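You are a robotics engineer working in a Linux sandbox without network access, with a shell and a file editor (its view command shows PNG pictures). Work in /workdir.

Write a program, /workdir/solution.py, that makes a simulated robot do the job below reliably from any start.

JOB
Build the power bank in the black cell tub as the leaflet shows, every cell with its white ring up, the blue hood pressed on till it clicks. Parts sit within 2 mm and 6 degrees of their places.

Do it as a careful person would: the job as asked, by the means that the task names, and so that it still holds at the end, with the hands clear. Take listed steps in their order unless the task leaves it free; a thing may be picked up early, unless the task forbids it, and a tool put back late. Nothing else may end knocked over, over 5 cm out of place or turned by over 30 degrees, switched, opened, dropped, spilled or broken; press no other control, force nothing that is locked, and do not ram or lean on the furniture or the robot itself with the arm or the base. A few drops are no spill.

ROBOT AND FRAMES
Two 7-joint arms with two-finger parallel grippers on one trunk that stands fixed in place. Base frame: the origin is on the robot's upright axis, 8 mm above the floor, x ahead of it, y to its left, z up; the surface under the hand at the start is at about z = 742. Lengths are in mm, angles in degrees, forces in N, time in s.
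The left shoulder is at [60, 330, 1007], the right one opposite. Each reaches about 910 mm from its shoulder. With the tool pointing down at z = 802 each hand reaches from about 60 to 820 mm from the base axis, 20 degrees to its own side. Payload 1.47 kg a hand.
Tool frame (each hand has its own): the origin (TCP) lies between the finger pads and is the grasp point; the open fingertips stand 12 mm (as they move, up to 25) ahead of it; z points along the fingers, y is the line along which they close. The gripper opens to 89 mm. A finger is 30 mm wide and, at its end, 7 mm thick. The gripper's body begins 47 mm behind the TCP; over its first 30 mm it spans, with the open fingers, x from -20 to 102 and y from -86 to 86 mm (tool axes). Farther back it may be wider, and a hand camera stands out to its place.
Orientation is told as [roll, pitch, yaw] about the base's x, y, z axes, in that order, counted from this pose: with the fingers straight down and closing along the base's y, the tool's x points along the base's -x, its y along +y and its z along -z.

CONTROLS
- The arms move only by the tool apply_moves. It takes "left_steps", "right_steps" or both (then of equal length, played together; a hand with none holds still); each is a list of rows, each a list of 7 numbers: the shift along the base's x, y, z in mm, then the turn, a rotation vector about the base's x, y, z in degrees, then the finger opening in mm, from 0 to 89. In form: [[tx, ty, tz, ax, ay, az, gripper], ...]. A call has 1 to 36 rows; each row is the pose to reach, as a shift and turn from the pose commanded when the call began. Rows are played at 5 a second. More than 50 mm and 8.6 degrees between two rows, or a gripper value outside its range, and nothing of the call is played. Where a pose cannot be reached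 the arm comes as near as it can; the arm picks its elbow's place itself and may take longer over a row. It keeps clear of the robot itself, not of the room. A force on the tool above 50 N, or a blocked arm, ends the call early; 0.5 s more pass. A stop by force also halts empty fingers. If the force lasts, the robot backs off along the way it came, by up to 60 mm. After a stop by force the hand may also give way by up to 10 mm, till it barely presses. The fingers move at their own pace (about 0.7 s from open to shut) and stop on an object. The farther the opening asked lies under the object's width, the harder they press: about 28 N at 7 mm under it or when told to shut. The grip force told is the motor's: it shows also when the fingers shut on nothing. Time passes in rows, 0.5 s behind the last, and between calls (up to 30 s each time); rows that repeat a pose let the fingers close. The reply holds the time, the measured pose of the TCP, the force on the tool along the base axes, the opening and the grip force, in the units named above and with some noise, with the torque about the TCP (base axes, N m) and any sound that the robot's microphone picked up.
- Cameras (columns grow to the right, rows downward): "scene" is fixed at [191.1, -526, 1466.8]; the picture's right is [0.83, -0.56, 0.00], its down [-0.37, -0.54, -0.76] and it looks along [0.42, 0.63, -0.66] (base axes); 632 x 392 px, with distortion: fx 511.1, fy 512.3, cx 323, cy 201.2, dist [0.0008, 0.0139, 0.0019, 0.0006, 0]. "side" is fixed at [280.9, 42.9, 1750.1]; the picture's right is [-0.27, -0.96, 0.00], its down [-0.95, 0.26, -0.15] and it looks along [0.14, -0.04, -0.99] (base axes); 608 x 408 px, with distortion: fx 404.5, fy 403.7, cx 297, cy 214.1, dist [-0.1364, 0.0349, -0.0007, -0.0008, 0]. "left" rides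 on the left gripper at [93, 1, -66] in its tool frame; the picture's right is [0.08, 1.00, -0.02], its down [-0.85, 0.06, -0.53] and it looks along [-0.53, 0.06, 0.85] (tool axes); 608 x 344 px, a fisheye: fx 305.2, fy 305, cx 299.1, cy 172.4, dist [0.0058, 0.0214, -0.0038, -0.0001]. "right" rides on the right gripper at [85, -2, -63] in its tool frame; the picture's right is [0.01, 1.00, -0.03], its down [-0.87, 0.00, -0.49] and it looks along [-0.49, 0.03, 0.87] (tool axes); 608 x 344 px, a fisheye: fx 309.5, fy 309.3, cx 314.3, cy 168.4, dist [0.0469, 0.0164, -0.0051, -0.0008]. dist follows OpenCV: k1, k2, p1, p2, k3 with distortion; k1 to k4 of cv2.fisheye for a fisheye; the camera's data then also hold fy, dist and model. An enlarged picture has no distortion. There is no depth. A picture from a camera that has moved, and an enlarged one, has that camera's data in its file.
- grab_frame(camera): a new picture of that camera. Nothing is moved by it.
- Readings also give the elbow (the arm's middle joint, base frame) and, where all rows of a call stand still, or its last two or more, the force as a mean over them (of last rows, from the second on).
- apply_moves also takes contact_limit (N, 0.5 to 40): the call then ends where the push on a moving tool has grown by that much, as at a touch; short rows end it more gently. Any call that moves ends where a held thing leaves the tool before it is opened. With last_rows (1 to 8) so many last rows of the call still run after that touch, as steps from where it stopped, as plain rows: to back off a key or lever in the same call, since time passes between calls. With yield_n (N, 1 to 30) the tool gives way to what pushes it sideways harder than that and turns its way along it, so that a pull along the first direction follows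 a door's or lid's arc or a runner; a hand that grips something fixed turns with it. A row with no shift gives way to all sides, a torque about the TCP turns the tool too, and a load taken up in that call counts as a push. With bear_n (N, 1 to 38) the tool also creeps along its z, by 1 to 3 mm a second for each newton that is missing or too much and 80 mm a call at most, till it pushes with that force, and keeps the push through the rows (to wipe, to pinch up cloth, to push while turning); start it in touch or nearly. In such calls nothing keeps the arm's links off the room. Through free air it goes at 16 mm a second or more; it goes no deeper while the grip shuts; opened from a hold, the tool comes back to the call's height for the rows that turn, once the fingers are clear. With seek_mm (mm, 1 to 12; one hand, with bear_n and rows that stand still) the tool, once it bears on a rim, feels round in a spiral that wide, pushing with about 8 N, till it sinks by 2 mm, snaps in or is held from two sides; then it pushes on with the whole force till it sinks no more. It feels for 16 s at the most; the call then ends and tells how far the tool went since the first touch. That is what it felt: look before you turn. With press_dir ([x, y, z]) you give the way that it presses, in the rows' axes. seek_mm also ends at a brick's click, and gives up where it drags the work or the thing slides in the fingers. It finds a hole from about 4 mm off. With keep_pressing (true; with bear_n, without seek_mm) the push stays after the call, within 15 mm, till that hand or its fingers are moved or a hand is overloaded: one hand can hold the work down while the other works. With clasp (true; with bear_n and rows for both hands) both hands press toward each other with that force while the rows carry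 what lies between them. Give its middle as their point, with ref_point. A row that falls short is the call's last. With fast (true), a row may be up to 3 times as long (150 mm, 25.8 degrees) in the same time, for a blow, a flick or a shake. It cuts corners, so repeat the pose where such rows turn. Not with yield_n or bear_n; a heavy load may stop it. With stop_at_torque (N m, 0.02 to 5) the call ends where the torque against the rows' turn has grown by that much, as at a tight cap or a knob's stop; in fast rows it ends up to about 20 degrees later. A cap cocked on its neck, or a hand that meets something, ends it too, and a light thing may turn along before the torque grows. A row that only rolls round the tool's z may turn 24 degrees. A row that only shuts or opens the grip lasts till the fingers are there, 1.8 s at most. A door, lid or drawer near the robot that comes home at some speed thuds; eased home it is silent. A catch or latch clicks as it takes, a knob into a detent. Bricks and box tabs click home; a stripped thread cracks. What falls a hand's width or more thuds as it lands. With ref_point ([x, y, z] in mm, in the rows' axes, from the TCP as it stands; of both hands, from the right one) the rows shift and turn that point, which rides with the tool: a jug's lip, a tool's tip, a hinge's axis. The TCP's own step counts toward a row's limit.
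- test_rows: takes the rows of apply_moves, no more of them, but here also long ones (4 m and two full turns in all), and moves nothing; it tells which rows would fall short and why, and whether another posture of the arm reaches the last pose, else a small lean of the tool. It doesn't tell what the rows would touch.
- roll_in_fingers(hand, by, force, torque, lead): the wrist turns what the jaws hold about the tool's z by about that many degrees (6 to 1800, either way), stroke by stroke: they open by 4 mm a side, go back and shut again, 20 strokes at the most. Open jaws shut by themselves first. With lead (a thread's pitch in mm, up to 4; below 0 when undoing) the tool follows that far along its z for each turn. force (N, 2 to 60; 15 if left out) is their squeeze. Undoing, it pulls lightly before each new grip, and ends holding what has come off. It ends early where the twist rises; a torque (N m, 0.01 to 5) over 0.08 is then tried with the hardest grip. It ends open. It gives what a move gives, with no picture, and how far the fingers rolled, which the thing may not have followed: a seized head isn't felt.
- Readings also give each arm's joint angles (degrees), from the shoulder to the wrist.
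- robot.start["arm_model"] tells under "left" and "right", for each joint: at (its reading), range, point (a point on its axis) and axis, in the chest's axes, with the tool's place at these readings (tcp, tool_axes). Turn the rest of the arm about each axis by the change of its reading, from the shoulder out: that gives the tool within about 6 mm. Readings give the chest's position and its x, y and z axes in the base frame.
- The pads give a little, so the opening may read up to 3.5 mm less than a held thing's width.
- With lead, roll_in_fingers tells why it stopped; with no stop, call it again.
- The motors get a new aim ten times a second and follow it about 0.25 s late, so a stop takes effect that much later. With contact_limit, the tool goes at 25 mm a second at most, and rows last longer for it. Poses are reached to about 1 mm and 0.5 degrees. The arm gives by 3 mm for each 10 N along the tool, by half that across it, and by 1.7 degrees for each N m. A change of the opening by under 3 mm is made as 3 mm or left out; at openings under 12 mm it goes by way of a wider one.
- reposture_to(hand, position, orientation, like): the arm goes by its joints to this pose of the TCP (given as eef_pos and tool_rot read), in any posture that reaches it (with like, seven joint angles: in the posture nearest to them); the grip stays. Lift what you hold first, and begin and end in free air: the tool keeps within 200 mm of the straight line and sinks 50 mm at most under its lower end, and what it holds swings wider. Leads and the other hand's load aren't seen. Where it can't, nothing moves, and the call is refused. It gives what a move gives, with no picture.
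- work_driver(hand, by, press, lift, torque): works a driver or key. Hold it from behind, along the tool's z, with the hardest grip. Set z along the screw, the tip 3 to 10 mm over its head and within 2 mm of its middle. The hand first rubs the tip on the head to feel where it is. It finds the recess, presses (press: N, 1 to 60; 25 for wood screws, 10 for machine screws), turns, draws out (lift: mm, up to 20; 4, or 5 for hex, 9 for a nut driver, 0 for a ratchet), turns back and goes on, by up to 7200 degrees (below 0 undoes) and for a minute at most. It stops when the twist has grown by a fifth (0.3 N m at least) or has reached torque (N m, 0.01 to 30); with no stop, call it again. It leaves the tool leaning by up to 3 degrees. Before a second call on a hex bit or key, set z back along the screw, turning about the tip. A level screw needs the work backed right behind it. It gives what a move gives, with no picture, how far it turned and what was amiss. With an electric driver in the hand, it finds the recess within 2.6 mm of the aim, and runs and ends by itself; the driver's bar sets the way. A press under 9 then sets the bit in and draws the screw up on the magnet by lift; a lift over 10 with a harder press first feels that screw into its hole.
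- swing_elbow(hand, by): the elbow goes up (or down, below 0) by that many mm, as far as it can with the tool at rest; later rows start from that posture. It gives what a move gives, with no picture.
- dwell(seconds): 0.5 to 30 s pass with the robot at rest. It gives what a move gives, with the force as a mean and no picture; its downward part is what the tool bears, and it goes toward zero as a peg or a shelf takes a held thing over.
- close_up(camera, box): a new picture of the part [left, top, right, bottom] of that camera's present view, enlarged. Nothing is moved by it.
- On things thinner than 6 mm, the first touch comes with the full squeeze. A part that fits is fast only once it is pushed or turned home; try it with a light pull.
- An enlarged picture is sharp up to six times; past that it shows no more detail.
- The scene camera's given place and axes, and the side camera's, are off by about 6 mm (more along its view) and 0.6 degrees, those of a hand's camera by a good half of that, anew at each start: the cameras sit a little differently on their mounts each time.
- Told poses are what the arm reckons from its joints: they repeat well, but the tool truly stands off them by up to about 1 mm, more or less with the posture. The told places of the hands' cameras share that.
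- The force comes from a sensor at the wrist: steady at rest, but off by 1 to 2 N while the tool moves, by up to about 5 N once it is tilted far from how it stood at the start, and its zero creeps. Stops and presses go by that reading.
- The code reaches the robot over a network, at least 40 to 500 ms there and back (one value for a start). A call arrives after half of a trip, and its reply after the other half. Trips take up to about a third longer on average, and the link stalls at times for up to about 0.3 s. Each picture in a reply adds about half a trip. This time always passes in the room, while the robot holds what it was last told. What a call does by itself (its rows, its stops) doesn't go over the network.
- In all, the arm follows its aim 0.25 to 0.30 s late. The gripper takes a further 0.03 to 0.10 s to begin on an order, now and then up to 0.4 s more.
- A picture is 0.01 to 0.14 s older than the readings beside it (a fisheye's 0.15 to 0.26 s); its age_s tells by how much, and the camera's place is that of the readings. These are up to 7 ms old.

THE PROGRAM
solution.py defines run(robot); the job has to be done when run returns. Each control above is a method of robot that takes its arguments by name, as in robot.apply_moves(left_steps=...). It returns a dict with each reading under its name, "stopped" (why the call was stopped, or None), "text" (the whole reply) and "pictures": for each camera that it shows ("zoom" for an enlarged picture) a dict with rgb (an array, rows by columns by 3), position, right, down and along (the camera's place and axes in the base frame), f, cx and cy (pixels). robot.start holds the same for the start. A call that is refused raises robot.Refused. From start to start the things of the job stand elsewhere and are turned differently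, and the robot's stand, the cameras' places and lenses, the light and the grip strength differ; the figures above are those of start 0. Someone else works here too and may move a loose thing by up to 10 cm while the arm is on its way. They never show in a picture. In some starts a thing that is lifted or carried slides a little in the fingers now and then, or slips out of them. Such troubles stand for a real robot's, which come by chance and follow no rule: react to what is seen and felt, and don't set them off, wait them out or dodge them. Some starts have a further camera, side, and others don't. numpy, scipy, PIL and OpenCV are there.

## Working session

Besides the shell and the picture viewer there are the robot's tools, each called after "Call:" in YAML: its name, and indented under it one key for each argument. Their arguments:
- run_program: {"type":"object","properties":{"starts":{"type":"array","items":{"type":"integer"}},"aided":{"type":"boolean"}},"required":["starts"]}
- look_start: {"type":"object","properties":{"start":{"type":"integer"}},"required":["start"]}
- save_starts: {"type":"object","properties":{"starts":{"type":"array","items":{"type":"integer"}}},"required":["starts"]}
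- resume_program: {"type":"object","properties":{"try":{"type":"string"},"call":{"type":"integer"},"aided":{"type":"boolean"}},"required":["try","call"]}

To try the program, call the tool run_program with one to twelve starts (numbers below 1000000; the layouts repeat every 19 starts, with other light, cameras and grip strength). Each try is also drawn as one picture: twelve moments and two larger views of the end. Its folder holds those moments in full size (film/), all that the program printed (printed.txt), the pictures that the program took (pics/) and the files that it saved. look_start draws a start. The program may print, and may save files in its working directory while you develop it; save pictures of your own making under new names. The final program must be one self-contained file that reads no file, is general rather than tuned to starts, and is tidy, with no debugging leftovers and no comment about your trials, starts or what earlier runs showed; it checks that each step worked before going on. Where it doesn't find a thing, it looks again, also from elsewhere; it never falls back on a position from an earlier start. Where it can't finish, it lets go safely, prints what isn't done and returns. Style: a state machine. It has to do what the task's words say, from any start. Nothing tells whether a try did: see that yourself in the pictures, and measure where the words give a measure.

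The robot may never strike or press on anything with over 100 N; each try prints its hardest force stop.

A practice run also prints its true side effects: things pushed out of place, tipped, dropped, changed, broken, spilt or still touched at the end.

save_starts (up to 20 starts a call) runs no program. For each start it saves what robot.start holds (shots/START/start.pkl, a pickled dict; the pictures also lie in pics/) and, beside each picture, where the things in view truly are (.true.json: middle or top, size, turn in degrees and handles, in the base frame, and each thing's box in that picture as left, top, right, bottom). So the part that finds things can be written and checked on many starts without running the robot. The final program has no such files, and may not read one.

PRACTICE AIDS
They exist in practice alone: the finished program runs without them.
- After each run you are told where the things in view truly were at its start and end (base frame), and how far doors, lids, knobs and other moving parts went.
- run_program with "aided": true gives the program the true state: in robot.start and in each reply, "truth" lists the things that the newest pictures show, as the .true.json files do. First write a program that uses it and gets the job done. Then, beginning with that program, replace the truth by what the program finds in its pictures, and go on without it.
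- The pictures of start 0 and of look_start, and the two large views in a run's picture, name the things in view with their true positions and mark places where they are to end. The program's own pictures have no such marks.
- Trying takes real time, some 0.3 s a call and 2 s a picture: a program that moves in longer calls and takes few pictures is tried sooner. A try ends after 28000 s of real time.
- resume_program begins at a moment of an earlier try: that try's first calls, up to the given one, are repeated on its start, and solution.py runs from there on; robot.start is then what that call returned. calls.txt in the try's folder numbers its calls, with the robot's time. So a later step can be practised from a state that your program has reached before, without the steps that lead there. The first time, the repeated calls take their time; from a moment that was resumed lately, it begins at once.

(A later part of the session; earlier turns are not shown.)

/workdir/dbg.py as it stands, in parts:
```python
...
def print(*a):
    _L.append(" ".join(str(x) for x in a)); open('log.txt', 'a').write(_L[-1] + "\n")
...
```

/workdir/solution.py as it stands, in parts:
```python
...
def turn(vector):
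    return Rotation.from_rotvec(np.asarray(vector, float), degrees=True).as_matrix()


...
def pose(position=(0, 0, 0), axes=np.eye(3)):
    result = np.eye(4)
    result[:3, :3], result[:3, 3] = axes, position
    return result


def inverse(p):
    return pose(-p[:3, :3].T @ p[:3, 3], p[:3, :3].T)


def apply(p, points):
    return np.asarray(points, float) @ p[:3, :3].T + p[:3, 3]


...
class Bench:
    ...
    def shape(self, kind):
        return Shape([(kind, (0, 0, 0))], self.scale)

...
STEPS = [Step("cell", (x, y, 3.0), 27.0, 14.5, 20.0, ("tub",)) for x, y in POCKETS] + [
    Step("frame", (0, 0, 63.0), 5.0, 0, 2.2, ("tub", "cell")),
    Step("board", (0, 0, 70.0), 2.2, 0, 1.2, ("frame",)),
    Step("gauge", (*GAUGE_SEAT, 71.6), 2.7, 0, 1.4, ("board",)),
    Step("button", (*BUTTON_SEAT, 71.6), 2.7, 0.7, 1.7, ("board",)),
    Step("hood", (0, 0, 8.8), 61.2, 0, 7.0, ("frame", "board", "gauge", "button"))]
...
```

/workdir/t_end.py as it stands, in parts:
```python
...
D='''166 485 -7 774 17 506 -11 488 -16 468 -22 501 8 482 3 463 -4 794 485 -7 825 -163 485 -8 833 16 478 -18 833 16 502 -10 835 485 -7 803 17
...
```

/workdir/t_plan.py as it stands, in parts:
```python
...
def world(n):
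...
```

View /workdir/m.png

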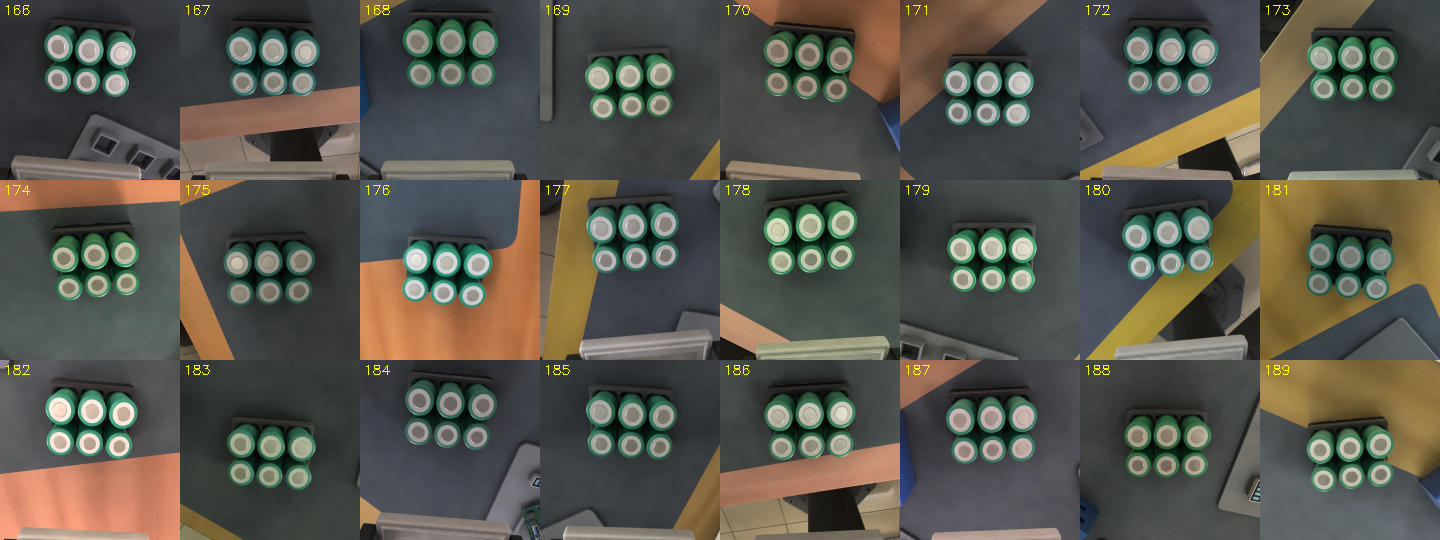

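```bash
cd /workdir && python - <<'E'
src=open('t_end.py').read().split("ims=[];labs=[]")[0]; exec(src)
R={k:[] for k in ('frame','board','gauge','button','hood')}
for l in D.splitlines():
    n,*v=map(int,l.split()); v=np.array(v,float); b,_=world(n%19); s=b.scale
    hood=v[32:36]; yaw=v[3]+180*round(((hood[3]-v[3])%360)/180); B=pose(v[:3]-Z*15*s,turn(Z*yaw))
    P=dict(frame=v[17:21],board=v[21:25],gauge=v[25:29],button=v[29:32],hood=hood)
    for st in STEPS[6:]: R[st.kind].append(apply(inverse(B),P[st.kind][:3])-np.array(st.seat)*s-b.shape(st.kind).middle)
    if n in (183,186,181): print(n,{k:np.round(r[-1],1).tolist() for k,r in R.items()})
for k,r in R.items(): print(k,'mean',np.mean(r,0),'sd',np.std(r,0),'sd beyond rounding',np.sqrt(np.maximum(np.var(r,0)-1/6,0)))
E
grep -n "#" solution.py | grep -v "# ----" | cut -c1-150; grep -nE "open\(|imwrite|pickle|truth|sleep" solution.py; tail -5 runs/055_start186/calls.txt
```

```text
181 {'frame': [0.0, 0.0, 0.7], 'board': [-0.5, 0.9, 0.9], 'gauge': [-1.1, 0.6, 1.3], 'button': [-0.5, 1.6, 0.9], 'hood': [0.0, 0.0, -0.7]}
183 {'frame': [0.0, 0.0, 0.5], 'board': [-0.3, 1.4, 0.9], 'gauge': [-0.8, 1.2, 1.4], 'button': [-0.4, 1.0, 1.0], 'hood': [0.0, 0.0, -0.7]}
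186 {'frame': [0.0, 0.0, 0.1], 'board': [1.0, 0.1, 1.2], 'gauge': [1.1, -0.2, 1.6], 'button': [0.9, -0.4, 1.1], 'hood': [0.0, 0.0, -0.1]}
frame mean [-0.06  0.1   0.12] sd [0.35 0.34 0.42] sd beyond rounding [0.   0.   0.08]
board mean [-0.12  0.17  0.61] sd [0.63 0.63 0.48] sd beyond rounding [0.48 0.47 0.25]
gauge mean [-0.29  0.11  0.75] sd [0.64 0.72 0.5 ] sd beyond rounding [0.49 0.6  0.28]
button mean [-0.14  0.21  0.51] sd [0.48 0.64 0.49] sd beyond rounding [0.24 0.49 0.27]
hood mean [ 0.   -0.   -0.64] sd [0.   0.   0.37] sd beyond rounding [0. 0. 0.]
115:# A body is an upright prism whose outline shows against its background by its hue. A mark is a flat
116:# figure that is told from its surroundings by its hue. Both are rounded rectangles seen from above.
117:# facing: 1 for what counts only from above, -1 only from below.
601:        self.aim, self.calm = self.tool, 1  # the commanded pose, averaged from the readings since the last stop
814:# The scores from which a thing counts as recognised: at first sight, and in a thorough search.
1281:# The leaflet's steps. seat: the part's place in the tub. entry: how far above that it starts to go in.
1282:# release: how far above it the fingers let go. slack: how far above it the part may stop and still be in.
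1283:# guides: the parts of the bank that it has to fit.
1292:# Tries at getting a part in: its shift along the tool's x and y, and the push.
1296:# Ways to hold a part, the best first. width: between the fingers. yaw: the closing line's angle to the part's y.
1297:# point: what lies between the fingertips. aside: how far that is off their middle. past: how far they pass it.
1298:# leans: the fingers' angles to the part's z.
1318:# Let go on the table at these leans, the parts settle on the face below.
1523:TOLERANCE = 2.0  # how far the job lets a part sit from its place
1556:            except Exception as trouble:  # a blocked move, a refused call or a picture that can't be made out
1876:        with contextlib.suppress(Blocked):  # the jolt of the click can end a move early
487 725.2 s apply_moves
488 726.3 s apply_moves
489 728.5 s apply_moves
490 728.6 s test_rows
491 733.2 s apply_moves
```

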